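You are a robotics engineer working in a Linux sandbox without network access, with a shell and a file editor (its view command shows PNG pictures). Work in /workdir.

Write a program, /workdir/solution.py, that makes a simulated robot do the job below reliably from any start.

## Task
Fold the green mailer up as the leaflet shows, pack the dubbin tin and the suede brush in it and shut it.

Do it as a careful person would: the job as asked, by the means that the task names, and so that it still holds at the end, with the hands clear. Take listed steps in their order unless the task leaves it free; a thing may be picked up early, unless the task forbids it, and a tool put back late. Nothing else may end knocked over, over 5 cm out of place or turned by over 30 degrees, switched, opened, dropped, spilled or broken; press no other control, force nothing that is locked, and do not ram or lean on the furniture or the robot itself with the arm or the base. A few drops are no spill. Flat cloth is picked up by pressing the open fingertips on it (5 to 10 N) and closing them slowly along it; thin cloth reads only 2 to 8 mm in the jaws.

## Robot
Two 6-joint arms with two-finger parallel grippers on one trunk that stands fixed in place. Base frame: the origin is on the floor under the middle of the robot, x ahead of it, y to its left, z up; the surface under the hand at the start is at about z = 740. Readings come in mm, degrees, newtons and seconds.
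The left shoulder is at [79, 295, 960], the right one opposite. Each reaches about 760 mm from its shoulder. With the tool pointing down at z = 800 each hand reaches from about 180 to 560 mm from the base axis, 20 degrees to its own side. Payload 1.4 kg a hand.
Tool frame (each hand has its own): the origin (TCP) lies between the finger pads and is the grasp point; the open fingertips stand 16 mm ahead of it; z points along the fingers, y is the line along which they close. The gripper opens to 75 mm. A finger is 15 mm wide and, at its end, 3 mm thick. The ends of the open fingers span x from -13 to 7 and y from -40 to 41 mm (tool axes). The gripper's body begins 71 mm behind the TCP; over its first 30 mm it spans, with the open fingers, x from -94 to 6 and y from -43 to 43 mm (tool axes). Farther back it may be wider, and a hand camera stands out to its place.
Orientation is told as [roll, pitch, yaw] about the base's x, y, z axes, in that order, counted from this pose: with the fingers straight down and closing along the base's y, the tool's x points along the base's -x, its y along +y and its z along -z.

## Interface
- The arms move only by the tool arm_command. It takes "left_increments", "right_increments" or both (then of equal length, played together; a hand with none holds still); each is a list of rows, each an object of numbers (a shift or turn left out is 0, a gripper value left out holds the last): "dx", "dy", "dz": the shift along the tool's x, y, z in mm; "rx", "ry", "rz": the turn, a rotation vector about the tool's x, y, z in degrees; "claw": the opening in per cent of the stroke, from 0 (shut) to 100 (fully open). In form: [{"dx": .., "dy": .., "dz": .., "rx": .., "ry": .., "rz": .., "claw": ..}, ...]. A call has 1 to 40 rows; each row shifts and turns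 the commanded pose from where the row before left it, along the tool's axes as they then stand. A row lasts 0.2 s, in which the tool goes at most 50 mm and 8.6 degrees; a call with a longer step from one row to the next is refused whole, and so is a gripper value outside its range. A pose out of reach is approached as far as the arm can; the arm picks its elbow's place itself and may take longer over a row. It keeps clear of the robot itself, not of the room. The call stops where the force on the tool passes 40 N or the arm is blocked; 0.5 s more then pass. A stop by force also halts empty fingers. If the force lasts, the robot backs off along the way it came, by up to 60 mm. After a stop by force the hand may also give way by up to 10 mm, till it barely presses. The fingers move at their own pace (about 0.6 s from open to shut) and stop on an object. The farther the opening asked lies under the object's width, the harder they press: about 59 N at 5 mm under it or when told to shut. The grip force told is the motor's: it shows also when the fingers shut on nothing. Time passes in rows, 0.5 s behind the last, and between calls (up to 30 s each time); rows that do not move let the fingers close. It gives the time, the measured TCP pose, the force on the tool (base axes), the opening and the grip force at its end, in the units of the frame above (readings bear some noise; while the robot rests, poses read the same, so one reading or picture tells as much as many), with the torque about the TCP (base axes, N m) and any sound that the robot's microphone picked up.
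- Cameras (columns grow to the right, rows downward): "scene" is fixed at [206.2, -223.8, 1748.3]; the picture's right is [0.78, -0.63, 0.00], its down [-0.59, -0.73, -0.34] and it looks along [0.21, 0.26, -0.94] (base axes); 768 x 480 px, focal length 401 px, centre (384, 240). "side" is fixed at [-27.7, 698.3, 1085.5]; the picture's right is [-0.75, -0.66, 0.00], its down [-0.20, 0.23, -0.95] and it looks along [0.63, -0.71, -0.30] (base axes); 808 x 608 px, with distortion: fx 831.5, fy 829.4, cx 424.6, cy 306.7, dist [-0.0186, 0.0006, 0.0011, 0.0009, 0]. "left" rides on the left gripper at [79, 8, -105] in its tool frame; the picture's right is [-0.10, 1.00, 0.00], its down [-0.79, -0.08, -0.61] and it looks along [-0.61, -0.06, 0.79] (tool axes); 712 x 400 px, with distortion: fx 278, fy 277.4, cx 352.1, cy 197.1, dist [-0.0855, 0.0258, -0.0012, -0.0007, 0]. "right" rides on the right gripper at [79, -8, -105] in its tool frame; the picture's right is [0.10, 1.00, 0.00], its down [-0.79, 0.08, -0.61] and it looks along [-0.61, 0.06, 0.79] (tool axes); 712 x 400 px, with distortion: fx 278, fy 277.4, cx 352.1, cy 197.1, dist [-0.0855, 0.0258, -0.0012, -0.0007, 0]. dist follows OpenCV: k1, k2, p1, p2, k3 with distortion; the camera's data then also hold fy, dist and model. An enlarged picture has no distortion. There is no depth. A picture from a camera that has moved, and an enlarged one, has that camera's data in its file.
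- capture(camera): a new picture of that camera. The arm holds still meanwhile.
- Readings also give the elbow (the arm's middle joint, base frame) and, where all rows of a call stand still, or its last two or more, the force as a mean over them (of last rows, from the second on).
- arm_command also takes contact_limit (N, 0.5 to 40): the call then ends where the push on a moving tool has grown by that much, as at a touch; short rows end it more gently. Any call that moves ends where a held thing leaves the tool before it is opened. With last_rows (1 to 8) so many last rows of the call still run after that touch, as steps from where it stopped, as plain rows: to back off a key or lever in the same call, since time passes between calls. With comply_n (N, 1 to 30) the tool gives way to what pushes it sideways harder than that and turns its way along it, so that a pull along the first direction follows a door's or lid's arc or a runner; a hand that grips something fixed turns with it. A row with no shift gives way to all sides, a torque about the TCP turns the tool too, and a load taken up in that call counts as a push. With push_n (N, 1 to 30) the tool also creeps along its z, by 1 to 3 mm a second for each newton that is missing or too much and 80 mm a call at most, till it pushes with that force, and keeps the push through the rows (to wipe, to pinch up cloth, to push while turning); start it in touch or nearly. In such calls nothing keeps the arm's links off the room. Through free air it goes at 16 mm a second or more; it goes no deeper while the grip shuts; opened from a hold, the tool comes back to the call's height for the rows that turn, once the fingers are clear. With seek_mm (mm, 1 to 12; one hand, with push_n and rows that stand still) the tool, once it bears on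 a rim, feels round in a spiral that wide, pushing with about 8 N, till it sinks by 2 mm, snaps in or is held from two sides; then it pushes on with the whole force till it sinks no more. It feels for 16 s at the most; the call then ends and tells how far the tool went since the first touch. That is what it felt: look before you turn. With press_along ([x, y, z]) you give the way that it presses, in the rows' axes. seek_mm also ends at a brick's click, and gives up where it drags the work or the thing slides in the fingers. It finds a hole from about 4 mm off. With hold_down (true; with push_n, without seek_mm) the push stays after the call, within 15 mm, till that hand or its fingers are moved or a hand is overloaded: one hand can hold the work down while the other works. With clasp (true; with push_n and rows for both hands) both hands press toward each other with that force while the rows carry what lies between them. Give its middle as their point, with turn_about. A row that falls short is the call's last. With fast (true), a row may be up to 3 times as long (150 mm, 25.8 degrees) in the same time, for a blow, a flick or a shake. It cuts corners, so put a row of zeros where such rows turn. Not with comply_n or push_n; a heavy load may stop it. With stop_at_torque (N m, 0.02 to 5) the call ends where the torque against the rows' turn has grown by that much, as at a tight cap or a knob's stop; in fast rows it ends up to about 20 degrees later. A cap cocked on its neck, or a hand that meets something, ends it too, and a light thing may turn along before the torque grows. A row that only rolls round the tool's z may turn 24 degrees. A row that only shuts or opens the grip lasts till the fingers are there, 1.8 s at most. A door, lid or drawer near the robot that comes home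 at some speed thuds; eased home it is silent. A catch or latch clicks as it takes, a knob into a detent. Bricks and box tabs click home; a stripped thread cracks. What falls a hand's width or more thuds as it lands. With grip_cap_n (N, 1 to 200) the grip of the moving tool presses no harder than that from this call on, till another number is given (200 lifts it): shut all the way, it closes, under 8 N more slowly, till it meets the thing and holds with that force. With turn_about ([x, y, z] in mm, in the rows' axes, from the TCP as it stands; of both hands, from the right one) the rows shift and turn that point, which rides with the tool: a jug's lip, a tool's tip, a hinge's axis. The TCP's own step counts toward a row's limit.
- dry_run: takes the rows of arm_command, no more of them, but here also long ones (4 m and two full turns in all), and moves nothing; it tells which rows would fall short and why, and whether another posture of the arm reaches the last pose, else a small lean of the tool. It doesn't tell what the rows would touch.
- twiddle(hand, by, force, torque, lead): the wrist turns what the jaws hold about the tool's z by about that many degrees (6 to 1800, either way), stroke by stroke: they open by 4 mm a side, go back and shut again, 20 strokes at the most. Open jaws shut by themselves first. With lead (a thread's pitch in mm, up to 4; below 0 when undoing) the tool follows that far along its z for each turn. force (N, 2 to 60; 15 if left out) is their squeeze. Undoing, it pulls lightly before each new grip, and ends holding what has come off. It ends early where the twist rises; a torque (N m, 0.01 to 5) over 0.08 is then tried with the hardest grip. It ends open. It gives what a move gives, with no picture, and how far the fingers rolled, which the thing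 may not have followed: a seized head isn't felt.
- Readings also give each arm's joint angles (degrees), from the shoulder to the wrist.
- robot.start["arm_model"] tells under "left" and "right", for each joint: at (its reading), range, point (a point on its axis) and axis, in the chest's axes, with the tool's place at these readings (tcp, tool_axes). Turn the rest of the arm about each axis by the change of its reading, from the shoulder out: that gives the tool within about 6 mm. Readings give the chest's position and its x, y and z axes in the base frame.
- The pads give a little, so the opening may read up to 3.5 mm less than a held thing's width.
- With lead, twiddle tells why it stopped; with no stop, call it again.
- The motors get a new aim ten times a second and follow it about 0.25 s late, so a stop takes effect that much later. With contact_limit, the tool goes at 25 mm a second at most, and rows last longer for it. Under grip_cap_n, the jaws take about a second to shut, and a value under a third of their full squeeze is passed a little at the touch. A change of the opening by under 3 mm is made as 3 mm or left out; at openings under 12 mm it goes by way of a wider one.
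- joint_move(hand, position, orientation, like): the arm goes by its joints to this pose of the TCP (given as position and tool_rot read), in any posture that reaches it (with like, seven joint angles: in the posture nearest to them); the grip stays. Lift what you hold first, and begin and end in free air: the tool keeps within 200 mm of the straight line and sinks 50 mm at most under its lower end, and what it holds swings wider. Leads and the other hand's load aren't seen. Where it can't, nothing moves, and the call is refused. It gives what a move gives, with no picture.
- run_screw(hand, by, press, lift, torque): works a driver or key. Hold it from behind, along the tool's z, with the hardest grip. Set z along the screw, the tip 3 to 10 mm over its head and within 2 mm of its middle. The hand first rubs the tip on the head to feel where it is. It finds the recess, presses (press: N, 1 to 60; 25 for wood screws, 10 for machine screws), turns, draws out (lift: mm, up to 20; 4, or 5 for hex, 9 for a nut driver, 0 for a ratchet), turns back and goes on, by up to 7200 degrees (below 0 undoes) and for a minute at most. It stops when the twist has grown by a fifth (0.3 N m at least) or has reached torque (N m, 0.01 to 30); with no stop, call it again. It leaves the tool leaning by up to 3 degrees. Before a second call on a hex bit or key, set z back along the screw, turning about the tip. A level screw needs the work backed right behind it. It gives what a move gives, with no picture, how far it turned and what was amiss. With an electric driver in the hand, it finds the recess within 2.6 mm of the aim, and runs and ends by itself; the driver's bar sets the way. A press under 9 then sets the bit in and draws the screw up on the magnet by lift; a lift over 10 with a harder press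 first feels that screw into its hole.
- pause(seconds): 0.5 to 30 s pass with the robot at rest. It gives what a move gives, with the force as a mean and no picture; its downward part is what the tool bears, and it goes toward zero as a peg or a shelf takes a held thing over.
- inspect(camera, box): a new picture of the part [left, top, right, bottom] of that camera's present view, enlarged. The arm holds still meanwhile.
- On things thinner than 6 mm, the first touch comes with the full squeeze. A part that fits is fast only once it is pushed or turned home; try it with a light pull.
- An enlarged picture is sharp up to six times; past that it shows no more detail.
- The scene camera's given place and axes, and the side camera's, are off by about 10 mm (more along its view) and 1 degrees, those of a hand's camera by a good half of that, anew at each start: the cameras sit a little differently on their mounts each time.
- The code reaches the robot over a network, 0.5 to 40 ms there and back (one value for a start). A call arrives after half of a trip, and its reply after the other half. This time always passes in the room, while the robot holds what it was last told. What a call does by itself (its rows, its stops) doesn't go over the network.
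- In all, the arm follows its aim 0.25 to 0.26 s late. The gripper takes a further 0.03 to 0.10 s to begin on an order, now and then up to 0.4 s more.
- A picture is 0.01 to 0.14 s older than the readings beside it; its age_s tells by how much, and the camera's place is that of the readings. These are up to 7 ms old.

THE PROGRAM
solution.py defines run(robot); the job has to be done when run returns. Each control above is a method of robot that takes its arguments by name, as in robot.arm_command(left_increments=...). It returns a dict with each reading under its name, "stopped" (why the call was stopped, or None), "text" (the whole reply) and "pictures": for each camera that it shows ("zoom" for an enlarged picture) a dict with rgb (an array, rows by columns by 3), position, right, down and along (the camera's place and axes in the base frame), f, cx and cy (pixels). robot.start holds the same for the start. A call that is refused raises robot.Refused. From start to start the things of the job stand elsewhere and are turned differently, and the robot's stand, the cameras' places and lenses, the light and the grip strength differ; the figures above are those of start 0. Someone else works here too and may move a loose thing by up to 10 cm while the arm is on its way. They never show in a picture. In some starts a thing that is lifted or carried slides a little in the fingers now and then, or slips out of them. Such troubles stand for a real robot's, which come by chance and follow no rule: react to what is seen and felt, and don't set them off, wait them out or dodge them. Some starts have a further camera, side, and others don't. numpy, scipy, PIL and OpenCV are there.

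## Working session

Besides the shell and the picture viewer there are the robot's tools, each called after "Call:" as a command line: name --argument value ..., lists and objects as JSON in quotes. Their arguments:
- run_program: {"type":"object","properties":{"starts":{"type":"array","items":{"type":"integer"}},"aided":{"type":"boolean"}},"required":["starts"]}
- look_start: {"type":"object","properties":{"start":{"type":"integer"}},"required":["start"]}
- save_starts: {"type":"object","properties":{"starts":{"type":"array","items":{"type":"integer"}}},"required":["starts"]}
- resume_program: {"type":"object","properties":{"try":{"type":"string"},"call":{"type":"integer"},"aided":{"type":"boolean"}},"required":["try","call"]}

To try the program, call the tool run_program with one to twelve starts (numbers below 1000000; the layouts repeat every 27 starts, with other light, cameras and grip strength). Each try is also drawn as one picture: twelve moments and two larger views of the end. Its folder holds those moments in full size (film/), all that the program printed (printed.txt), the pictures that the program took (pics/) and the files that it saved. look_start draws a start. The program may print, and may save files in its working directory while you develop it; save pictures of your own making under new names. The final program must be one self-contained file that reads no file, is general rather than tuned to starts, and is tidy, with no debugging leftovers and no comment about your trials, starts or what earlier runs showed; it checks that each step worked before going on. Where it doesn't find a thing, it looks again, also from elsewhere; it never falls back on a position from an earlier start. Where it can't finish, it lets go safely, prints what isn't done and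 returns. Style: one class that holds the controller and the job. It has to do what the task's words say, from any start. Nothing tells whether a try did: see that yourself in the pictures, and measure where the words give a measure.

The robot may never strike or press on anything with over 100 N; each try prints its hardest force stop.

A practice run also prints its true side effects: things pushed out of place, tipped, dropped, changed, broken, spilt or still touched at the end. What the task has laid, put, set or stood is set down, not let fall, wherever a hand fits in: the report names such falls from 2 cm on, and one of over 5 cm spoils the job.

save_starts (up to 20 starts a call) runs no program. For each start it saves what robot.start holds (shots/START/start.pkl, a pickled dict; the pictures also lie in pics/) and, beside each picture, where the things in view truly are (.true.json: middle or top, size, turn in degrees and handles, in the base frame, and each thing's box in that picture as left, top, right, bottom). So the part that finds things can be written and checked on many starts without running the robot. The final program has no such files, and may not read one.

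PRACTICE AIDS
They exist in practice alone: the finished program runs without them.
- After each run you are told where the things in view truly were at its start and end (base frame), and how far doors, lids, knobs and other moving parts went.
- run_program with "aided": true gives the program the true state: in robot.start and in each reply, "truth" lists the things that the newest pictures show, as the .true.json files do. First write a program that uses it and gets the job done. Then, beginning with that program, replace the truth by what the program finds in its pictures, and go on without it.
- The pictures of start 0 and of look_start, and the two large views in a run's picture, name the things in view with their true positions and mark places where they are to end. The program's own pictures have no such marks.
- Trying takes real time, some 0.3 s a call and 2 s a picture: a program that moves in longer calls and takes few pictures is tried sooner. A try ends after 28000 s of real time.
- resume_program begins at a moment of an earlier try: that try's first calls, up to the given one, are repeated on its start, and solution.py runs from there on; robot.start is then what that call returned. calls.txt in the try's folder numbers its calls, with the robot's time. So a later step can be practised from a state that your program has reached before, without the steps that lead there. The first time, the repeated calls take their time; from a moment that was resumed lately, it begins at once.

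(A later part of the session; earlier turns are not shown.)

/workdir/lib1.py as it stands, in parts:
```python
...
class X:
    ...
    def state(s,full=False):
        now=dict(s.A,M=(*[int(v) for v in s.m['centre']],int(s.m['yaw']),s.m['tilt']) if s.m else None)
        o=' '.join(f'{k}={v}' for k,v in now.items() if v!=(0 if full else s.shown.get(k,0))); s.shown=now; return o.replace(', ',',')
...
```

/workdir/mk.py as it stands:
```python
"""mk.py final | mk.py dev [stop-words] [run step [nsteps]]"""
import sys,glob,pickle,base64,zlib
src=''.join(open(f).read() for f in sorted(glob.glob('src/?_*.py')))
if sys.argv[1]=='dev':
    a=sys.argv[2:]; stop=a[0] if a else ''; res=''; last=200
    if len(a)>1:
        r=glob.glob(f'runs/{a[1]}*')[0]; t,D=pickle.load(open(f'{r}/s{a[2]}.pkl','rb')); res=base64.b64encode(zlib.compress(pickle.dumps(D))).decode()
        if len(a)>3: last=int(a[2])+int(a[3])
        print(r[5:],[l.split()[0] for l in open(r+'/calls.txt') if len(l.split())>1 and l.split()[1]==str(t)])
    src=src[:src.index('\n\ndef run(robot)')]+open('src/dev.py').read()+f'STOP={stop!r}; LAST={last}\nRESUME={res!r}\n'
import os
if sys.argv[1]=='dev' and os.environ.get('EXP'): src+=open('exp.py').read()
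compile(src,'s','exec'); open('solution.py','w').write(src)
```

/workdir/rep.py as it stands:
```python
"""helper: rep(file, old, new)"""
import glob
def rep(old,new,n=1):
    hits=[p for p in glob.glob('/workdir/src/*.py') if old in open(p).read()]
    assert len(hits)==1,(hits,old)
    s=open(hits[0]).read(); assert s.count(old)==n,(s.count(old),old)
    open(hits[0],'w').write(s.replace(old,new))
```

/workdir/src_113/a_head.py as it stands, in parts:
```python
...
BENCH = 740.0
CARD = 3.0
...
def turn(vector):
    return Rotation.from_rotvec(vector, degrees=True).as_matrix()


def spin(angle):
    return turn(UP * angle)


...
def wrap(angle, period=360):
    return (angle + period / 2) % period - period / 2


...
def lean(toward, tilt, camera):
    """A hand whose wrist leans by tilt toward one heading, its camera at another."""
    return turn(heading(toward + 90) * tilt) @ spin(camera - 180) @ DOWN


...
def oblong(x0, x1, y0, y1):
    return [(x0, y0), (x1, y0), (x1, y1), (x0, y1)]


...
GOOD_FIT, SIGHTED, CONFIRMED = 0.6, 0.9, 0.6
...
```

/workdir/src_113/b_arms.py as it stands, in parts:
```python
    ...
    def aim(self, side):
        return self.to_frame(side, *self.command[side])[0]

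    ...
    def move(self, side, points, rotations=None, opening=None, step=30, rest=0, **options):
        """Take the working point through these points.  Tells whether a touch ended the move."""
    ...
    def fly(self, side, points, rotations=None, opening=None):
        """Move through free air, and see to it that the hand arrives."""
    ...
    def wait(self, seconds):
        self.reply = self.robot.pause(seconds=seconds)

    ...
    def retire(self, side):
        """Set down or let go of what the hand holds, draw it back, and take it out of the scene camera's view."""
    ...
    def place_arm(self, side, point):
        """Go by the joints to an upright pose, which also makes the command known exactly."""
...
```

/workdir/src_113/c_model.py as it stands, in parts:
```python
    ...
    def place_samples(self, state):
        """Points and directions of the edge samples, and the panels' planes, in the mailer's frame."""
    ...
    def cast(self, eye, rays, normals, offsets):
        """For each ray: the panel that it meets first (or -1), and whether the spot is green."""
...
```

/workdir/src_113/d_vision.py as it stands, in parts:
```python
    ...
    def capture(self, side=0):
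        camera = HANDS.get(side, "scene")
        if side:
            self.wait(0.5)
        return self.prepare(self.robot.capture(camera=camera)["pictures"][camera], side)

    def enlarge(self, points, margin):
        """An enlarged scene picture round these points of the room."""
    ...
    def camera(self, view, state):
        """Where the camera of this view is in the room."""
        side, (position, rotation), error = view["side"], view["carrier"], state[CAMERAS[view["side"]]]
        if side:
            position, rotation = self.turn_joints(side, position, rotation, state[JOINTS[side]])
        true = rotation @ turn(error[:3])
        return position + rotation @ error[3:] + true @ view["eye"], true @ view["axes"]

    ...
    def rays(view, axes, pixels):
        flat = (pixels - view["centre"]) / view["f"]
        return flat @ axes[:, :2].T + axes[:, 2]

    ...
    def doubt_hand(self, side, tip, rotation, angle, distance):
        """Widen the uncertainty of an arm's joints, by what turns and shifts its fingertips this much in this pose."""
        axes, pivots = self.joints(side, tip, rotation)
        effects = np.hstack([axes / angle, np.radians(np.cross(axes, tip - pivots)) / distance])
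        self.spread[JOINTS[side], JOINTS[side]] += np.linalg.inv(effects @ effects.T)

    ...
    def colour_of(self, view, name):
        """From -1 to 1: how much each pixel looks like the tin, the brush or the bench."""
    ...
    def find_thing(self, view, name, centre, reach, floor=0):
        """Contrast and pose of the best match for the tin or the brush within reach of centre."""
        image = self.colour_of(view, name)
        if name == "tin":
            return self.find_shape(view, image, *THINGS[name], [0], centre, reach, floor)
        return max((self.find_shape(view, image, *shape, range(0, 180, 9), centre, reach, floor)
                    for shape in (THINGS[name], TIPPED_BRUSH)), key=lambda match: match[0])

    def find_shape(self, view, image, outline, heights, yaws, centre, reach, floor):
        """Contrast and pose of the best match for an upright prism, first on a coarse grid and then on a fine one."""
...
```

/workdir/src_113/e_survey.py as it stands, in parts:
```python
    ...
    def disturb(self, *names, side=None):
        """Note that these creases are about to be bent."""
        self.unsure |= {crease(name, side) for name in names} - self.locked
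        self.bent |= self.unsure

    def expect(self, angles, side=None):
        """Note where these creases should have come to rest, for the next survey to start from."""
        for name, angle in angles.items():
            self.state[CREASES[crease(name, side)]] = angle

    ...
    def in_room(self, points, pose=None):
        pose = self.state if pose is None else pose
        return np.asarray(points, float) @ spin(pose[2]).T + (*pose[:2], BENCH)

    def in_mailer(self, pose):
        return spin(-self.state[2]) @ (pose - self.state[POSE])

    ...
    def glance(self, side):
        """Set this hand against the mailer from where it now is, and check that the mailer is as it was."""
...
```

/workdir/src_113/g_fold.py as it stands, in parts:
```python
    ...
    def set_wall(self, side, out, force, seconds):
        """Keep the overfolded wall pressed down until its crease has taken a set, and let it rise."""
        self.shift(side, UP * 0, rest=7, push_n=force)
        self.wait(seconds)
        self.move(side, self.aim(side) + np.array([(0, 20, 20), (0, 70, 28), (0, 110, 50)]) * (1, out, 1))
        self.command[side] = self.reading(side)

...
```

```bash
cd /workdir && python3 - <<'E'
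from rep import rep
rep('''        beyond = self.cast(eye, self.rays(view, axes, pixels[index] + 4 * ways), normals, offsets)[1]
        wide = ~(open_side & beyond)
''','''        probes = np.vstack([pixels[index] + ways * step for step in (-3, 4)])
        within, beyond = self.cast(eye, self.rays(view, axes, probes), normals, offsets)[1].reshape(2, -1)
        wide = within & ~(open_side & beyond)
''')
rep('''        contrast, seen = self.find_thing(self.glance(1), "brush", self.in_room((25, 0, 0)), 30, CARD)
        if contrast < CONFIRMED:
            raise RuntimeError("the brush cannot be made out")
        self.disturb("lid")
        x, _, slant = self.in_mailer(seen)
        slant = spin(wrap(slant + 90, 180))
        spot = (x, 0, 0) + slant @ (0, 4, 0)
''','''        view, yaws = self.glance(1), self.state[2] + np.arange(63, 118, 9)
        image = -np.maximum(view["green"], self.colour_of(view, "tin"))
        contrast, seen = self.find_shape(view, image, *BRUSH_END, yaws, self.in_room((25, 15, 0)), 15, CARD)
        x, y, slant = self.in_mailer(seen)
        if contrast < SIGHTED or abs(x) > 60:
            raise RuntimeError("the brush cannot be made out")
        self.disturb("lid")
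        slant = spin(wrap(slant + 90, 180))
        spot = (x, y, 0) + slant @ (0, 4 - y, 0)
''')
rep('''TIPPED_BRUSH = (np.array(oblong(-47.5, 47.5, -7, 7)), (0, 34))
''','''TIPPED_BRUSH = (np.array(oblong(-47.5, 47.5, -7, 7)), (0, 34))
BRUSH_END = (np.array(oblong(-30, 30, -17, 17)), (10, 24))
''')
E
grep '^#\|^!!' runs/113_start144/log.txt | cut -c1-170 | sed -n '4,14p'; grep '^#\|^!!' runs/113_start150/log.txt | cut -c1-170 | sed -n '6,16p'
```

```text
#3 t115.5 [M=322,43,-35] -> turn the blank by up to 60 degrees
#4 t140.7 [M=361,105,-2] -> set the tin aside
#5 t170.4 [M=361,105,-2] -> slide the blank between the hands
#6 t194.2 [M=401,34,0] -> slide the blank between the hands
#7 t215.3 [M=416,15,1] -> lift the tuck flap
#8 t257.7 [lid=22 M=416,15,1] -> break the walls' creases
#9 t330.1 [F=22 B=31 lid=25 tk=-4 M=414,11,1] -> raise the front wall
#10 t389.2 [F=87 B=31 lid=25 tk=-4 lfe=-13 rfe=-13 M=414,11,1] -> raise the back wall
#11 t458.0 [F=70 B=92 lid=-17 tk=-4 lfe=-13 lbe=-35 rfe=-13 rbe=-35 M=414,11,1] -> turn the box to face the robot
#12 t488.4 [F=71 B=93 lid=-13 tk=-2 lfe=-12 lbe=-35 rfe=-12 rbe=-35 M=458,-21,-87] -> fold the right ears in
#13 t557.0 [F=78 B=82 lid=-14 tk=-2 lfe=-12 lbe=-35 rfe=94 rbe=79 M=459,-19,-86] -> fold the left ears in
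#4 t156.4 [M=420,4,-179] -> lift the tuck flap
#5 t198.6 [lid=21 M=419,4,-179] -> break the walls' creases
#6 t271.7 [F=21 B=31 lid=24 M=415,7,-179] -> raise the front wall
#7 t329.4 [F=86 B=31 lid=24 lfe=-11 rfe=-11 M=415,7,-179] -> raise the back wall
#8 t394.7 [F=69 B=91 lid=-14 lfe=-10 lbe=-32 rfe=-11 rbe=-32 M=415,7,-179] -> turn the box to face the robot
#9 t424.2 [F=70 B=93 lid=-10 lfe=-10 lbe=-32 rfe=-11 rbe=-32 M=473,-16,-92] -> fold the right ears in
!! fold the right ears in: the mailer is not as it was
#10 t447.3 [F=70 B=92 lid=-10 lfe=-10 lbe=-32 rfe=-11 rbe=-32 M=473,-16,-92] -> fold the right ears in
!! fold the right ears in: the mailer is not as it was
#11 t468.5 [F=70 B=92 lid=-10 lfe=-10 lbe=-32 rfe=-11 rbe=-32 M=473,-16,-92] -> fold the right ears in
#12 t550.4 [F=76 B=81 lid=-10 lfe=-10 lbe=-32 rfe=94 rbe=81 M=473,-15,-92] -> fold the left ears in
```

```bash
cd /workdir && sh lg.sh 113_start144 13 | cut -c1-175 | tail -24; sh lg.sh 113_start150 9 | cut -c1-175 | grep 'fit\|!!'; grep -n '"ear"\| ear"' src/a_head.py | cut -c1-220; python3 tb.py 113 | cut -c1-200 | head -14
```

```text
  fit37 right q0.86/125 dM(6 -1 -0.4) [-0.5  0.3  0.2 -0.7 -0.1 -0.3]   0.2s
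  [569] r hold_base (44 -11 60) e(-2 6 0) F(0 -1 0) o0
  [571] r hold_base.pin. (36 -5 16) e(0 1 -1) F(1 0 2) o0
  [572] r hold_base.pin. (35 -5 5) e(0 0 0) F(0 -2 0) o0 | M=460,-19,-86 stopped in row 6 (right hand): the force
  [576] r hold_base.pin. (38 -9 0) e(16 -29 -17) F(2 0 22) o0
  [578] l fly (173 -51 89) e(-3 1 1) F(1 0 0) o0 H21
  fit38 left q0.86/155 dM(3 -2 0.1) [-1.1 -0.2  1.6 -5.   0.7 -0.5]   0.2s
  [582] l fly (119 -96 18) e(-1 4 -1) F(1 0 1) o0 H21
  [585] l  (56 -36 22) e(-2 0 -1) F(2 0 3) o0 H21 | F=76 lfe=151
  wait 6
  [593] l  (137 -12 21) e(-2 -3 4) F(0 0 -2) o0 H21 | lfe=89
  [596] l fly (117 93 17) e(-1 3 0) F(0 -2 2) o0 H21 | lbe=-45
  [599] l  (55 35 24) e(0 0 -3) F(0 -2 2) o0 H20 | lbe=-35
  wait 6
  [607] l  (137 13 28) e(-2 -3 2) F(0 1 -1) o0 H21
  [608] l  (181 6 69) e(-1 -6 1) F(-1 2 -1) o0 H20
  [610] l check_ears.fly (169 -55 94) e(1 0 1) F(0 -1 -1) o0 H21
  fit39 left q0.77/185 dM(3 -3 0.2) [-1.  -0.1  1.6 -5.1  0.4 -0.4] OFF lbe:90/-35 THOROUGH lbe,lfe,F,B,lid 5.9s
  [620] r free_base.lift (-46 -5 109) e(-1 -2 3) F(1 0 -1) o0 H1 | M=459,-19,-86
  [621] r free_base (-193 -35 162) e(3 -5 -2) F(-1 2 0) o0 H1
  [624] r clear_hands.re (314 -400 217) e(-4 0 -2) F(-2 0 -1) o0 H1
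  [626] l clear_hands.re (394 168 137) e(-5 -2 4) F(0 0 -2) o0
  [628] l clear_hands.re (312 395 216) e(-2 5 -1) F(0 1 -1) o0
 fit40 scene q0.98/318 dM(4 -2 -0.3)    3.5s
  fit29 left q0.08/116 dM(-10 5 0.3) [ 0.  -0.5  2.2 -3.7 -0.3 -2.9] OFF B:100/92 lid:-21/-10 rbe:0/-32 lbe:0/-32  0.4s
  fit30 left q0.23/116 dM(-10 5 0.3) [ 0.  -0.5  2.2 -3.7 -0.3 -2.9] OFF B:100/92 lid:-21/-10 rbe:0/-32 lbe:0/-32 THOROUGH B,lid 4.3s
  fit31 left q0.71/116 dM(-10 5 0.3) [ 0.  -0.5  2.2 -3.7 -0.3 -2.9] OFF B:100/92 lid:-21/-10 rbe:0/-32 lbe:0/-32 THOROUGH B,lid 4.1s
  fit32 left q0.08/116 dM(-10 5 0.3) [ 0.  -0.5  2.2 -3.7 -0.3 -2.9] OFF B:100/92 lid:-21/-10 rbe:0/-32 lbe:0/-32  0.4s
!! fold the right ears in: the mailer is not as it was
 fit33 scene q0.94/257 dM(-10 5 0.3)  OFF B:100/92 lid:-21/-10 rbe:0/-32 lbe:1/-32  0.2s
106:                ("front ear", "front", 84.8, ear[::-1] * (1, -1)),
107:                ("back ear", "back", 84.8, ear),
158:SPANS = {"front": (-3, 108), "back": (-3, 108), "lid": (-60, 96), "tuck": (-18, 126), "ear": (-96, 120),
140 F:87/32 B:70/91(-11,-32) T:71/92 e:76/80 e:77/81 c:77/81 sq:87/92 R:87/87(55,9) ro:88/88
141 F:87/34 B:70/90(-12,-31) T:71/92 e:76/78 e:78/85 c:78/85 sq:87/91 R:87/86(44,22) ro:88/88
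142 F:88/31 B:70/91(-13,-32) T:72/93 e:78/79 e:77/82 c:77/82 sq:88/92 R:88/89(52,14) ro:88/88
143 F:87/23 B:70/90(-13,-27) T:71/91 e:77/78 e:78/75 c:78/75 c:78/76 sq:88/91 R:88/88(57,8) ro:88/88
144 F:87/31 B:70/92(-13,-35) T:71/93 e:78/82 e:76/82 e:76/82 e:76/82 e:76/82 e:76/82 e:76/82 e:76/82
145 F:86/29 B:69/90(-10,-30) T:70/92 e:77/80 e:77/82 c:77/82 sq:86/91 R:86/88(56,11) ro:88/88
146 F:87/33 B:70/90(-13,-28) T:71/91 e:78/78 e:76/78 c:76/78 sq:88/90 R:88/90(47,14) ro:88/89
147 F:86/35 B:69/91(-10,-30) T:70/92 e:74/78 e:76/84 c:76/84 sq:86/91 c:86/90 R:86/84(51,14) ro:88/88
148 F:86/30 B:69/89(-9,-27) T:69/92 e:77/77 e:77/79 c:77/79 sq:86/90 R:86/87(56,12) ro:88/88
149 F:87/28 B:70/88(-12,-23) T:70/90 e:77/79 e:77/77 c:77/77 sq:87/89 R:87/86(50,14) ro:88/88
150 F:86/31 B:69/91(-11,-32) T:70/93 e:70/92 e:70/92 e:76/81 e:86/81 e:70/81 e:70/81 e:70/81 e:70/81 e:70/81 e:70/81
151 F:88/35 B:70/92(-14,-35) T:72/93 e:76/83 e:79/81 c:79/81 sq:88/92 R:88/87(44,14) R:88/86(50,14) ro:88/88
```

```bash
cd /workdir && diff src_099/g_fold.py src/g_fold.py | head -70 | cut -c1-150; sed -n '96,104p' src/a_head.py | cut -c1-140; python3 tb.py 098 | cut -c1-130 | head -12
```

```text
78c78
<     def set_wall(self, side, out, force):
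---
>     def set_wall(self, side, out, force, seconds):
81c81
<         self.wait(8)
---
>         self.wait(seconds)
97c97
<         self.set_wall(-side, -1, 13)
---
>         self.set_wall(-side, -1, 13, 8)
113c113
<         self.set_wall(side, 1, 20)
---
>         self.set_wall(side, 1, 24, 16)
151a152
>         self.check_ears(side)
153a155,163
>     def check_ears(self, side):
>         """An ear that is folded in shows its cut edge to the hand's camera; the scene camera may not see it at all."""
>         self.fly(side, (170, -55, 95), lean(-15, 40, -105))
>         view = self.examine(side, self.unsure)
>         for name in ("front ear", "back ear"):
>             shown, expected = self.agreement(view, self.state, 2, [crease(name, side)])
>             if shown < expected / 5:
>                 self.expect({name: 0}, side)
> 
243c253
<         """Draw the inner wall down in a light pinch until its tabs click into their slots."""
---
>         """Stroke the inner wall down until its tabs click into their slots, in jaws too wide to clamp the ears."""
245c255
<         for pinch in (8, 13, 18, 24):
---
>         for opening in (9.5, 9.5, 9, 9.8, 9.3):
249,250c259,260
<             self.move(side, (x, -7, 26), step=5)
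<             self.grip(side, pinch)
---
>             self.move(side, (x, -7, 36), step=5)
>             self.jaws(side, opening)
252c262
<                 self.shift(side, -UP * 15, step=2, contact_limit=24)
---
>                 self.move(side, (x, -7, 6), step=2, contact_limit=30)
    tuck = np.array([(72.3, 206.1), (72.3, 228), (70.7, 235), (66.2, 242), (59, 247), (51, 248.5)])
    panels = {
        "base": (None, (0, 0), (0, 0), oblong(-88.2, 88.2, -53.5, 53.5)),
        "front": ("base", (0, -53.5), (-1, 0), oblong(-84.8, 84.8, -101, -53.5)),
        "back": ("base", (0, 53.5), (1, 0), oblong(-84.8, 84.8, 53.5, 102.6)),
        "lid": ("back", (0, 102.6), (1, 0), oblong(-76.8, 76.8, 102.6, 206.1)),
        "tuck": ("lid", (0, 206.1), (1, 0), np.vstack([tuck, tuck[::-1] * (-1, 1)])),
    }
    for side, word in HANDS.items():
33 F:87/30 B:70/85(-12,-10) T:70/86 e:75/77 e:77/76 c:77/76 sq:87/85 R:87/84(53,10) ro:88/88
37 F:87/32 B:70/86(-12,-13) T:70/87 e:76/77 e:76/76 c:76/76 sq:87/86 R:87/84(52,10) ro:88/88
41 F:87/33 B:70/84(-12,-6) T:70/84 e:76/75 e:78/73 c:78/73 sq:87/84 sq:87/84 R:87/82(42,26) ro:87/83
45 F:88/28 B:71/86(-14,-12) T:72/87 e:78/76 e:79/78 c:79/77 sq:88/86 R:88/84(50,16) ro:88/88
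47 F:87/30 B:70/86(-12,-12) T:71/87 e:77/77 e:78/76 c:78/76 sq:88/86 R:87/84(53,10) ro:88/88
51 F:87/31 B:70/86(-12,-12) T:70/86 e:76/77 e:78/74 c:78/74 sq:87/86 R:87/84(51,6) R:87/84(51,6) ro:86/85
53 F:86/27 B:69/86(-11,-12) T:70/87 e:77/76 e:78/78 c:78/78 sq:86/86 R:86/84(53,12) ro:86/85
56 F:86/25 B:69/85(-10,-10) T:69/86 e:77/76 e:77/77 c:77/77 sq:86/85 R:86/84(53,12) ro:88/88
57 F:87/34 B:70/86(-10,-13) T:70/87 e:74/78 e:78/77 c:78/77 sq:88/87 R:88/82(42,19) sq:88/86 R:88/84(47,19) ro:88/88
58 F:86/28 B:69/85(-11,-10) T:70/86 e:76/71 e:74/74 c:74/74 sq:86/85 R:86/84(52,12) ro:88/88
63 F:87/35 B:70/86(-13,-14) T:71/87 e:78/78 e:76/75 c:76/75 sq:88/87 R:88/85(55,6) ro:88/88
67 F:85/24 B:69/85(-8,-9) T:69/86 e:75/74 e:77/74 c:77/74 c:77/74 sq:86/85 R:86/84(53,12) sq:86/85 ro:86/85
```

```bash
cd /workdir && python3 - <<'E'
from rep import rep
rep("def set_wall(self, side, out, force, seconds):","def set_wall(self, side, out, force):")
rep("        self.wait(seconds)\n        self.move(side, self.aim(side) + np.array","        self.wait(8)\n        self.move(side, self.aim(side) + np.array")
rep("self.set_wall(-side, -1, 13, 8)","self.set_wall(-side, -1, 13)")
rep("self.set_wall(side, 1, 24, 16)","self.set_wall(side, 1, 22)")
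rep('''self.expect({"front": 75, "back": 86, "lid": 0})''','''self.expect({"front": 72, "back": 88, "lid": -4, "left back ear": -18, "right back ear": -18})''')
rep('''self.expect({"front": 85})''','''self.expect({"front": 86, "left front ear": -11, "right front ear": -11})''')
rep("self.fly(side, [(165, 0, 25), (170, 100, 20), (116, 96, 17)], lean(-32, 58, -122))","self.fly(side, [(165, 0, 25), (170, 112, 20), (114, 110, 17)], lean(-32, 58, -122))")
rep('''        """Find the mailer's place and folds in the scene camera."""''','''        """Find the mailer's place and folds in ever wider views of the scene camera, else with a hand's camera."""''')
rep('''        for margin, search in ((60, (30, 20)), (130, (130, 60)), (300, (300, 180))):
            view = self.enlarge(self.in_room(self.place_samples(self.state)[0]), margin)
''','''        for side, margin, search in LOOKS:
            view = self.overlook(side) if side else self.enlarge(self.in_room(self.place_samples(self.state)[0]), margin)
''')
rep('''    def survey(self):
''','''    def overlook(self, side):
        """A picture of the middle of the bench, taken with this hand's camera."""
        self.place_arm(side, np.array([300.0, -130.0 * side, 215.0]))
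        view = self.capture(side)
        self.doubt_hand(side, *view["carrier"], 0.25, 0.7)
        self.retire(side)
        return view

    def survey(self):
''')
rep('''GOOD_FIT, SIGHTED, CONFIRMED = 0.6, 0.9, 0.6
''','''GOOD_FIT, SIGHTED, CONFIRMED = 0.6, 0.9, 0.6
LOOKS = ((0, 60, (30, 20)), (0, 130, (130, 60)), (0, 300, (300, 180)), (1, 60, (130, 60)), (-1, 60, (130, 60)))
''')
E
grep -n 'def crease' -A4 src/a_head.py; awk 'length>120{print FILENAME": "FNR}' src/?_*.py; sed -n '138,162p' src/a_head.py | cut -c1-150; cat > exp.py <<'E'
LOOKS=LOOKS[3:]
E
EXP=1 python3 mk.py dev 'zzz' 113_start141 26 3
```

```text
116:def crease(name, side):
117-    """The full name of a crease, which has a side unless there is only one of its kind."""
118-    return name if name in PANELS else f"{HANDS[side]} {name}"
119-
120-
src/e_survey.py: 56
BRUSH_END = (np.array(oblong(-30, 30, -17, 17)), (10, 24))
STOWAGE = {"tin": (-27, 24), "brush": (32, 14)}
WIDTHS = {"tin": (49, 57), "brush": (20, 37)}
WOOD = np.array([164.0, 143.0, 99.0])
CELL = 4.0
ROOM = (np.array([100.0, -600.0]), np.array([900.0, 600.0]))
GOOD_FIT, SIGHTED, CONFIRMED = 0.6, 0.9, 0.6
LOOKS = ((0, 60, (30, 20)), (0, 130, (130, 60)), (0, 300, (300, 180)), (1, 60, (130, 60)), (-1, 60, (130, 60)))
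LONG_ARMED = ("front", "back", "lid")
CHAINS = (("back", "lid"), ("lid", "tuck"), ("right outer", "right inner"), ("left outer", "left inner"))

# A finger's cross-sections (z from the tip, span in x, thickness), the palm, and the peaks of the open fingers.
FINGER = ((2, (-9, 7), 3), (-24, (-31, 8), 7), (-50, (-56, 8), 17), (-72, (-60, 8), 22))
PALM = list(product((-94, 8), (-62, 62), (-72, -110)))
FINGERTIPS = np.array([(5.0, -40.0, 0.0), (5.0, 40.0, 0.0)])
# The arm's links from the shoulder out, and from the last joints' crossing to the fingertips (tool axes).
SHOULDER, UPPER_ARM, FOREARM, WRIST, KNUCKLE = 20.0, 264.0, 252.0, 74.0, np.array([45.0, 0.0, 181.0])
REACH, WRIST_RANGE = (142.0, 504.0), (-69.0, 97.0)
JOINT_STIFFNESS = np.array([250e3, 300e3, 300e3, 18e3, 25e3, 8e3])

# The angles between which each kind of crease can come to rest.
SPANS = {"front": (-3, 108), "back": (-3, 108), "lid": (-60, 96), "tuck": (-18, 126), "ear": (-96, 120),
         "outer": (-6, 108), "top": (-6, 96), "inner": (-50, 114), "wing": (-18, 126)}

# For sliding the flat blank: its centre of friction and the friction's mean radius, and
113_start141 ['734']
```

```bash
cd /workdir && python3 - <<'E'
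from rep import rep
rep('''    def enlarge(self, points, margin):
        """An enlarged scene picture round these points of the room."""
''','''    def enlarge(self, margin, points=None):
        """An enlarged scene picture round these points of the room, or round the mailer."""
        points = self.in_room(self.place_samples(self.state)[0]) if points is None else points
''')
rep("self.enlarge(self.in_room(self.place_samples(self.state)[0]), margin)","self.enlarge(margin)")
rep("self.enlarge(self.in_room(self.place_samples(self.state)[0]), 130)","self.enlarge(130)")
rep("self.enlarge(np.array([(*last[:2], BENCH)]), 150)","self.enlarge(150, np.array([(*last[:2], BENCH)]))")
rep('''LOOKS = ((0, 60''','''# The views tried in turn to find the mailer: camera, margin round it, and how far to search in place and in turn.
LOOKS = ((0, 60''')
rep('''LONG_ARMED = ("front", "back", "lid")
CHAINS = (("back", "lid"), ("lid", "tuck"), ("right outer", "right inner"), ("left outer", "left inner"))
''','''# The creases that swing far-reaching panels, and the pairs whose angles are hard to tell apart.
LONG_ARMED = ("front", "back", "lid")
CHAINS = (("back", "lid"), ("lid", "tuck"), ("right outer", "right inner"), ("left outer", "left inner"))
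''')
E
grep -n 'enlarge(' src/*.py | cut -c1-140; awk 'length>120{print FILENAME": "FNR}' src/?_*.py; EXP=1 python3 mk.py dev 'zzz' 113_start141 26 3
```

```text
src/d_vision.py:50:    def enlarge(self, margin, points=None):
src/e_survey.py:56:            view = self.overlook(side) if side else self.enlarge(margin)
src/e_survey.py:100:        self.fit_mailer(self.enlarge(130), (), (110, 24), enough=0.4)
src/e_survey.py:111:            view = self.enlarge(150, np.array([(*last[:2], BENCH)]))
113_start141 ['734']
```

Call:
resume_program --try "113_start141" --call 734 --aided true

```text
start 141: the program ran to its end; ended at 1441 s after 74 calls; force stops 1, the hardest at 40 N; side effects: none; picture: runs/114_start141/film.png
truly, at the start (base frame, mm): green mailer middle [378.0, -49.0, 741.0], turned -82.0 degrees; dubbin tin middle [581.0, 160.0, 750.0], turned 137.0 degrees; green mailer inside top [382.0, -48.0, 743.0], turned -82.0 degrees; suede brush middle [308.0, -274.0, 752.0], turned 98.0 degrees; green mailer right outer wall middle [394.0, -161.0, 741.0], turned to -0.0 degrees (shut 90.0, open 0.0); green mailer right front ear middle [317.0, -167.0, 741.0], turned to -0.0 degrees (shut 90.0, open 0.0); green mailer right wall top middle [398.0, -189.0, 741.0], turned to 0.0 degrees (shut 90.0, open 0.0); green mailer right inner wall middle [401.0, -216.0, 741.0], turned to 0.0 degrees (shut 90.0, open 0.0); green mailer right back ear middle [469.0, -145.0, 741.0], turned to 0.0 degrees (shut 90.0, open 0.0); green mailer front wall middle [301.0, -60.0, 741.0], turned to 0.0 degrees (shut 90.0, open 0.0); green mailer back wall middle [456.0, -38.0, 741.0], turned to -0.0 degrees (shut 90.0, open 0.0); green mailer right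 lid wing middle [546.0, -121.0, 741.0], turned to 0.0 degrees (shut 90.0, open 0.0); green mailer lid middle [531.0, -28.0, 741.0], turned to -0.0 degrees (shut 90.0, open 0.0); green mailer left front ear middle [287.0, 47.0, 741.0], turned to -0.0 degrees (shut 90.0, open 0.0); green mailer left outer wall middle [363.0, 63.0, 741.0], turned to -0.0 degrees (shut 90.0, open 0.0); green mailer left back ear middle [439.0, 69.0, 741.0], turned to 0.0 degrees (shut 90.0, open 0.0)
truly, at the end (base frame, mm): green mailer middle [442.0, -4.0, 741.0], turned -3.0 degrees; dubbin tin middle [405.0, 3.0, 753.0], turned -126.0 degrees; green mailer inside top [442.0, 0.0, 743.0], turned -3.0 degrees; suede brush middle [475.0, -1.0, 755.0], turned 87.0 degrees; scrap tray middle [360.0, -465.0, 752.0], turned -90.0 degrees; boot stud middle [408.0, -600.0, 870.0], turned -90.0 degrees; worn stud middle [452.0, -600.0, 866.0], turned -90.0 degrees; green mailer left lid wing middle [370.0, 39.0, 845.0], turned to 102.3 degrees (shut 90.0, open 0.0); green mailer tuck flap middle [444.0, 39.0, 907.0], turned to 56.1 degrees (shut 90.0, open 0.0); green mailer lid middle [444.0, 53.0, 842.0], turned to -2.9 degrees (shut 90.0, open 0.0); green mailer front wall middle [439.0, -57.0, 766.0], turned to 89.5 degrees (shut 90.0, open 0.0); green mailer left front ear middle [355.0, -30.0, 765.0], turned to 89.5 degrees (shut 90.0, open 0.0); green mailer left back ear middle [358.0, 31.0, 765.0], turned to 89.5 degrees (shut 90.0, open 0.0); green mailer back wall middle [444.0, 50.0, 766.0], turned to 89.8 degrees (shut 90.0, open 0.0); green mailer left wall top middle [357.0, 0.0, 791.0], turned to 81.9 degrees (shut 90.0, open 0.0); green mailer right lid wing middle [523.0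, 32.0, 845.0], turned to 82.8 degrees (shut 90.0, open 0.0)
truly, parts that move: green mailer right outer wall turns from 90 (shut) to 0 (open) degrees: -0 at the start, -0 to 90.5 on the way, 89.5 at the end; green mailer right front ear turns from 90 (shut) to 0 (open) degrees: -0 at the start, -27.9 to 157.9 on the way, 89.5 at the end; green mailer right wall top turns from 90 (shut) to 0 (open) degrees: 0 at the start, 0 to 97.8 on the way, 80.4 at the end; green mailer right inner wall turns from 90 (shut) to 0 (open) degrees: 0 at the start, 0 to 110 on the way, 98.6 at the end; green mailer right back ear turns from 90 (shut) to 0 (open) degrees: 0 at the start, -58.5 to 139.9 on the way, 89.5 at the end; green mailer front wall turns from 90 (shut) to 0 (open) degrees: 0 at the start, 0 to 146.6 on the way, 89.5 at the end; green mailer back wall turns from 90 (shut) to 0 (open) degrees: -0 at the start, -0.4 to 154.4 on the way, 89.8 at the end; green mailer right lid wing turns from 90 (shut) to 0 (open) degrees: 0 at the start, -0.5 to 172 on the way, 82.8 at the end
```

```bash
cd /workdir && cut -c1-170 runs/114_start141/log.txt | grep -v 'bend_tuck\|back_box' | head -52
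```

```text
#26 t1322.6 [lfe=90 lt=82 lw=102 rfe=90 rbe=90 ro=90 rt=80 ri=99 rw=102 M=472,-17,-88] tin(-27 10 13 ) brush(28 -3 15 -1) -> turn the box sideways
  [1327] l grip_lid.fly (45 40 223) e(-5 4 -3) F(1 -1 0) o60 | F=90 B=91 lid=-1 tk=-1 lfe=90 lbe=90 lo=90 lt=82 li=97 lw=102 rfe=90 rbe=90 ro=90 rt=80 ri=99 rw=102 M=472,
  [1328] l grip_lid.fly (46 40 221) e(-6 3 -1) F(-1 3 1) o60 |   
  [1329] l grip_lid.fly (39 46 222) e(1 -2 -2) F(2 -1 0) o60 |   
  fit75 left q0.96/88 dM(4 -5 0.0) [ 0.1 -0.   0.2 -1.2 -0.1 -2.4]   0.1s
  [1334] l grip_lid (4 52 138) e(6 -1 0) F(2 -3 0) o60 |   
  [1334] l grip_lid.steer (11 44 132) e(5 -4 5) F(-2 3 1) o60 |   
  [1335] l grip_lid.steer (9 43 134) e(6 -4 6) F(-2 4 1) o60 |   
  [1336] l grip_lid.steer (9 43 134) e(5 -5 6) F(-1 3 1) o60 |   
  [1339] l grip_lid.grip (9 42 135) e(5 -4 5) F(2 -3 0) o2 | lid=7 M=474,-17,-88,t1 in= tin(-27 9 14 ) brush(27 -3 15 -1)  
  [1344] l  (-58 -47 134) e(-7 -1 2) F(-3 -2 0) o2 | B=92 lid=6 tk=-2 M=431,-1,-1,t1 in= tin(-36 4 14 ) brush(20 -5 15 -4)  
  [1346] l drop_lid.jaws (-6 34 135) e(-4 8 1) F(-2 3 0) o44 | B=91 lid=0 M=431,-1,-1 in= tin(-36 4 13 ) brush(20 -4 15 -4)  
  [1347] l drop_lid (-35 22 201) e(-7 10 7) F(0 0 -1) o44 | M=430,-2,-1 in= tin(-35 4 13 ) brush(20 -4 15 -4)  
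  [1349] l clear_hands.re (315 395 207) e(-5 5 8) F(-2 0 -1) o44 |   
  [1354] r overlook.retir (310 -400 213) e(0 0 2) F(-2 0 0) o44 |   
  fit76 right q0.88/113 dM(4 -2 -0.1) [-0.3 -0.5  1.4 -1.3 -1.2 -0.9]   0.9s
#27 t1355.1 [F=90 B=91 tk=-2 lfe=90 lbe=90 lo=90 lt=82 li=97 lw=102 rfe=90 rbe=90 ro=90 rt=80 ri=99 rw=102 M=430,-2,-1] tin(-35 4 13 ) brush(20 -4 15 -4) -> push the brus
  [1360] r fly (22 -24 100) e(3 -1 0) F(-3 -1 0) o50 |   
  fit77 right q0.83/104 dM(1 -3 -0.3) [-0.5 -0.4  1.3 -1.  -0.7 -0.8]   0.4s
  [1363] r fly (17 5 42) e(4 -1 -2) F(0 0 1) o50 |   
  [1365] r fly (17 5 42) e(4 -1 -2) F(0 1 1) o50 |   
  [1366] r fly (22 5 39) e(-2 -1 1) F(-3 -2 1) o50 | rw=98  
  [1368] r  (23 3 11) e(-2 1 2) F(0 0 1) o50 | lid=-1 rw=94 in= tin(-36 4 13 ) brush(20 -4 15 -4)  
  [1371] r grip (23 4 10) e(-3 0 3) F(-2 -1 3) o34 | in= tin(-36 4 13 ) brush(22 -4 15 -4)  
  [1372] r  (23 3 14) e(-3 1 7) F(0 0 -2) o34 | in= tin(-36 4 13 ) brush(21 -4 17 -4)  
  [1374] r stow (37 12 19) e(-5 2 0) F(-3 -1 0) o34 | rw=85 M=432,-2,-1 in= tin(-36 5 13 ) brush(35 3 23 -1)  
  [1376] r stow.set_down (36 12 11) e(0 0 0) F(0 -1 2) o34 | in= tin(-36 5 13 ) brush(34 4 15 -1) stopped in row 6 (right hand): the force 
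  [1377] r stow.jaws (37 14 13) e(-1 -2 -1) F(-3 -1 2) o46 | lid=-2 rw=82 M=437,-1,-3 in= tin(-37 4 13 ) brush(33 5 15 0)  
  [1378] r stow (37 -27 105) e(-5 -3 5) F(1 1 -2) o46 | rw=83  
  [1380] r clear_hands.re (465 -81 218) e(-4 -2 3) F(0 0 -2) o46 |   
  [1383] r clear_hands.re (312 -399 219) e(-2 -1 -4) F(-2 0 0) o46 |   
  [1389] r overlook.retir (312 -400 215) e(-2 0 0) F(-2 1 -1) o46 |   
  fit78 right q0.85/122 dM(2 -2 0.1) [-0.3 -0.6  1.4 -1.2 -1.2 -0.6] OFF rw:102/83  1.1s
#28 t1389.3 [F=90 B=91 lid=-2 tk=-2 lfe=90 lbe=90 lo=90 lt=82 li=97 lw=102 rfe=90 rbe=90 ro=90 rt=80 ri=99 rw=83 M=437,-1,-3] tin(-37 4 13 ) brush(33 5 15 0) -> bend the 
  fit79 left q0.77/41 dM(2 -5 -0.1) [ 0.1 -0.1  0.3 -1.2 -0.1 -2.3] OFF rw:102/83  0.4s
  [1402] r fly (0 56 218) e(0 -2 -2) F(-4 -3 -1) o50 H1 | M=437,-3,-2  
  fit80 right q0.78/55 dM(4 -2 -1.2) [-0.4 -0.5  1.4 -1.  -1.2 -0.5] OFF rw:103/83  0.3s
  [1405] r  (-4 52 164) e(4 2 3) F(2 3 1) o50 H1 |   
  [1406] r steer (4 58 172) e(0 -2 -1) F(-4 -3 -1) o50 H1 |   
  [1406] r steer (-2 51 163) e(3 2 4) F(3 3 1) o50 H1 |   
  [1407] r steer (3 56 171) e(0 -2 -1) F(-3 -3 -1) o50 H1 |   
  [1410] r grip (2 52 171) e(1 2 -1) F(2 1 7) o2 H2 | lid=-3 tk=11 in= tin(-37 5 13 ) brush(33 4 15 0)  
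  [1412] r  (0 47 169) e(0 2 -3) F(-1 -1 7) o2 H2 | B=90 lid=-2 tk=29 M=436,-3,-3,t1 in= tin(-37 4 14 ) brush(34 4 16 0)  
  [1413] r  (0 46 164) e(0 -1 -3) F(-1 -2 4) o2 H1 | lid=-4 tk=58 M=437,-4,-2,t2 in= tin(-37 5 14 ) brush(33 4 16 0)  
  [1414] r  (-2 44 158) e(2 0 -1) F(0 -1 4) o2 H1 | lid=-5 tk=84 M=438,-4,-2,t2 in= tin(-37 4 15 ) brush(33 4 17 0)  
  [1415] r  (-1 45 156) e(1 0 -2) F(-2 -2 3) o2 H1 | lid=-6 tk=97 M=438,-4,-1,t2 in= tin(-37 4 14 ) brush(34 4 16 0)  
  wait 6 | M=439,-4,-2,t1 in= tin(-37 5 14 ) brush(33 4 16 0)
  [1423] r  (2 40 165) e(-2 -2 -5) F(0 0 0) o2 H1 | lid=-3 tk=68 M=442,-3,-3 in= tin(-37 4 13 ) brush(33 4 15 0)  
  [1424] r jaws (0 39 161) e(0 -1 -1) F(2 1 -1) o30 H2 | tk=56 M=442,-4,-3 in= tin(-37 5 13 ) brush(33 5 15 0)  
  [1425] r  (-15 -9 182) e(-4 1 0) F(1 1 -1) o30 H1 |   
  [1427] l  (1 157 73) e(-2 -2 3) F(0 0 -1) o0 H3 |   
  [1428] r clear_hands.re (411 -44 222) e(-3 3 -3) F(0 1 -1) o30 H1 |   
```

```bash
cd /workdir && for f in runs/113_start*/log.txt runs/098_start*/log.txt; do echo -n "${f:5:12} "; grep '^#' $f | grep -- '-> \(push the brush\|bend the tuck\|close the lid\|press the lid\|None\)' | python3 -c "
import sys,re
o=[]
for l in sys.stdin:
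    g=lambda k:(re.search(r'\b'+k+r'=(-?\d+)',l) or [0,'0'])[1]
    b=re.search(r'brush\((-?\d+) (-?\d+)',l)
    o.append('%s/%s%s %s'%(g('lw'),g('rw'),'b%s,%s'%b.groups() if b and ('push' in l or 'bend' in l) else '',l.split('-> ')[1][:2]))
print(' | '.join(o))"; done
```

```text
113_start140 102/102b26,-4 pu | 83/102b29,-4 pu | 83/102b29,-4 pu | 83/102b29,-4 be | 83/102 cl | 88/102 pr | 88/102 pr | 88/102 pr | 88/102 pr | 89/102 No
113_start141 
113_start142 103/102b20,-4 pu | 103/102b20,-4 pu | 103/102b20,-4 pu | 103/102b20,-4 be | 103/102 cl | 102/102 pr | 102/102 pr | 102/102 No
113_start143 102/102b24,-5 pu | 102/83b32,1 be | 102/83 cl | 102/89 pr | 102/89 No
113_start144 
113_start145 102/102b25,-4 pu | 102/87b30,4 be | 102/87 cl | 102/89 pr | 102/89 No
113_start146 102/102b26,-3 pu | 102/85b30,4 be | 102/85 cl | 102/89 pr | 102/89 No
113_start147 103/102b28,-4 pu | 103/85b29,3 be | 103/85 cl | 102/89 pr | 102/89 No
113_start148 102/102b21,-3 pu | 102/83b32,4 be | 102/83 cl | 102/89 pr | 102/89 No
113_start149 102/102b27,-5 pu | 102/102b27,-5 pu | 102/102b27,-5 pu | 102/102b27,-5 be | 102/102 cl | 102/102 pr | 102/102 pr | 102/102 pr | 102/102 pr | 102/102 No
113_start150 
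113_start151 103/102b28,-4 pu | 103/87b30,-1 be | 103/87 cl | 103/88 pr | 103/89 No
098_start33/ 102/102b28,-4 pu | 102/87b30,3 be | 102/87 cl | 102/89 pr | 102/89 No
098_start37/ 102/102b30,-4 pu | 102/96b31,-1 be | 102/96 cl | 102/96 pr | 102/96 No
098_start41/ 102/102b27,-0 pu | 102/86b29,1 be | 102/86 cl | 102/89 pr | 102/89 No
098_start45/ 103/102b26,-5 pu | 103/85b30,1 be | 103/85 cl | 103/89 pr | 103/89 No
098_start47/ 102/102b28,-4 pu | 102/102b28,-4 pu | 102/97b29,0 be | 102/97b29,0 be | 102/97b29,0 be | 102/97b29,0 be | 102/97 cl | 102/97 pr | 102/97 No
098_start51/ 102/103b25,-2 pu | 102/83b33,4 be | 102/83 cl | 102/89 pr | 102/89 No
098_start53/ 102/102b26,-3 pu | 102/85b32,4 be | 102/85 cl | 102/89 pr | 102/89 No
098_start56/ 102/102b18,-4 pu | 102/85b34,4 be | 102/85 cl | 102/89 pr | 102/89 No
098_start57/ 102/102b24,-0 pu | 102/85b32,4 be | 102/85 cl | 102/89 pr | 102/89 No
098_start58/ 102/102b16,-2 pu | 102/85b33,4 be | 102/85 cl | 101/89 pr | 101/89 No
098_start63/ 102/102b27,-4 pu | 102/83b34,5 be | 102/83 cl | 102/89 pr | 102/89 No
098_start67/ 102/102b24,-3 pu | 102/83b34,3 be | 102/83 cl | 102/89 pr | 102/89 No
```

```bash
cd /workdir && : > exp.py && python3 mk.py final && rm -rf src_115 && cp -r src src_115 && cp solution.py final_115.py && python3 -c "import ast;ast.parse(open('solution.py').read())" && wc solution.py && awk 'length>120' solution.py | wc -l
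```

```text
  1884  11964 101166 solution.py
0
```

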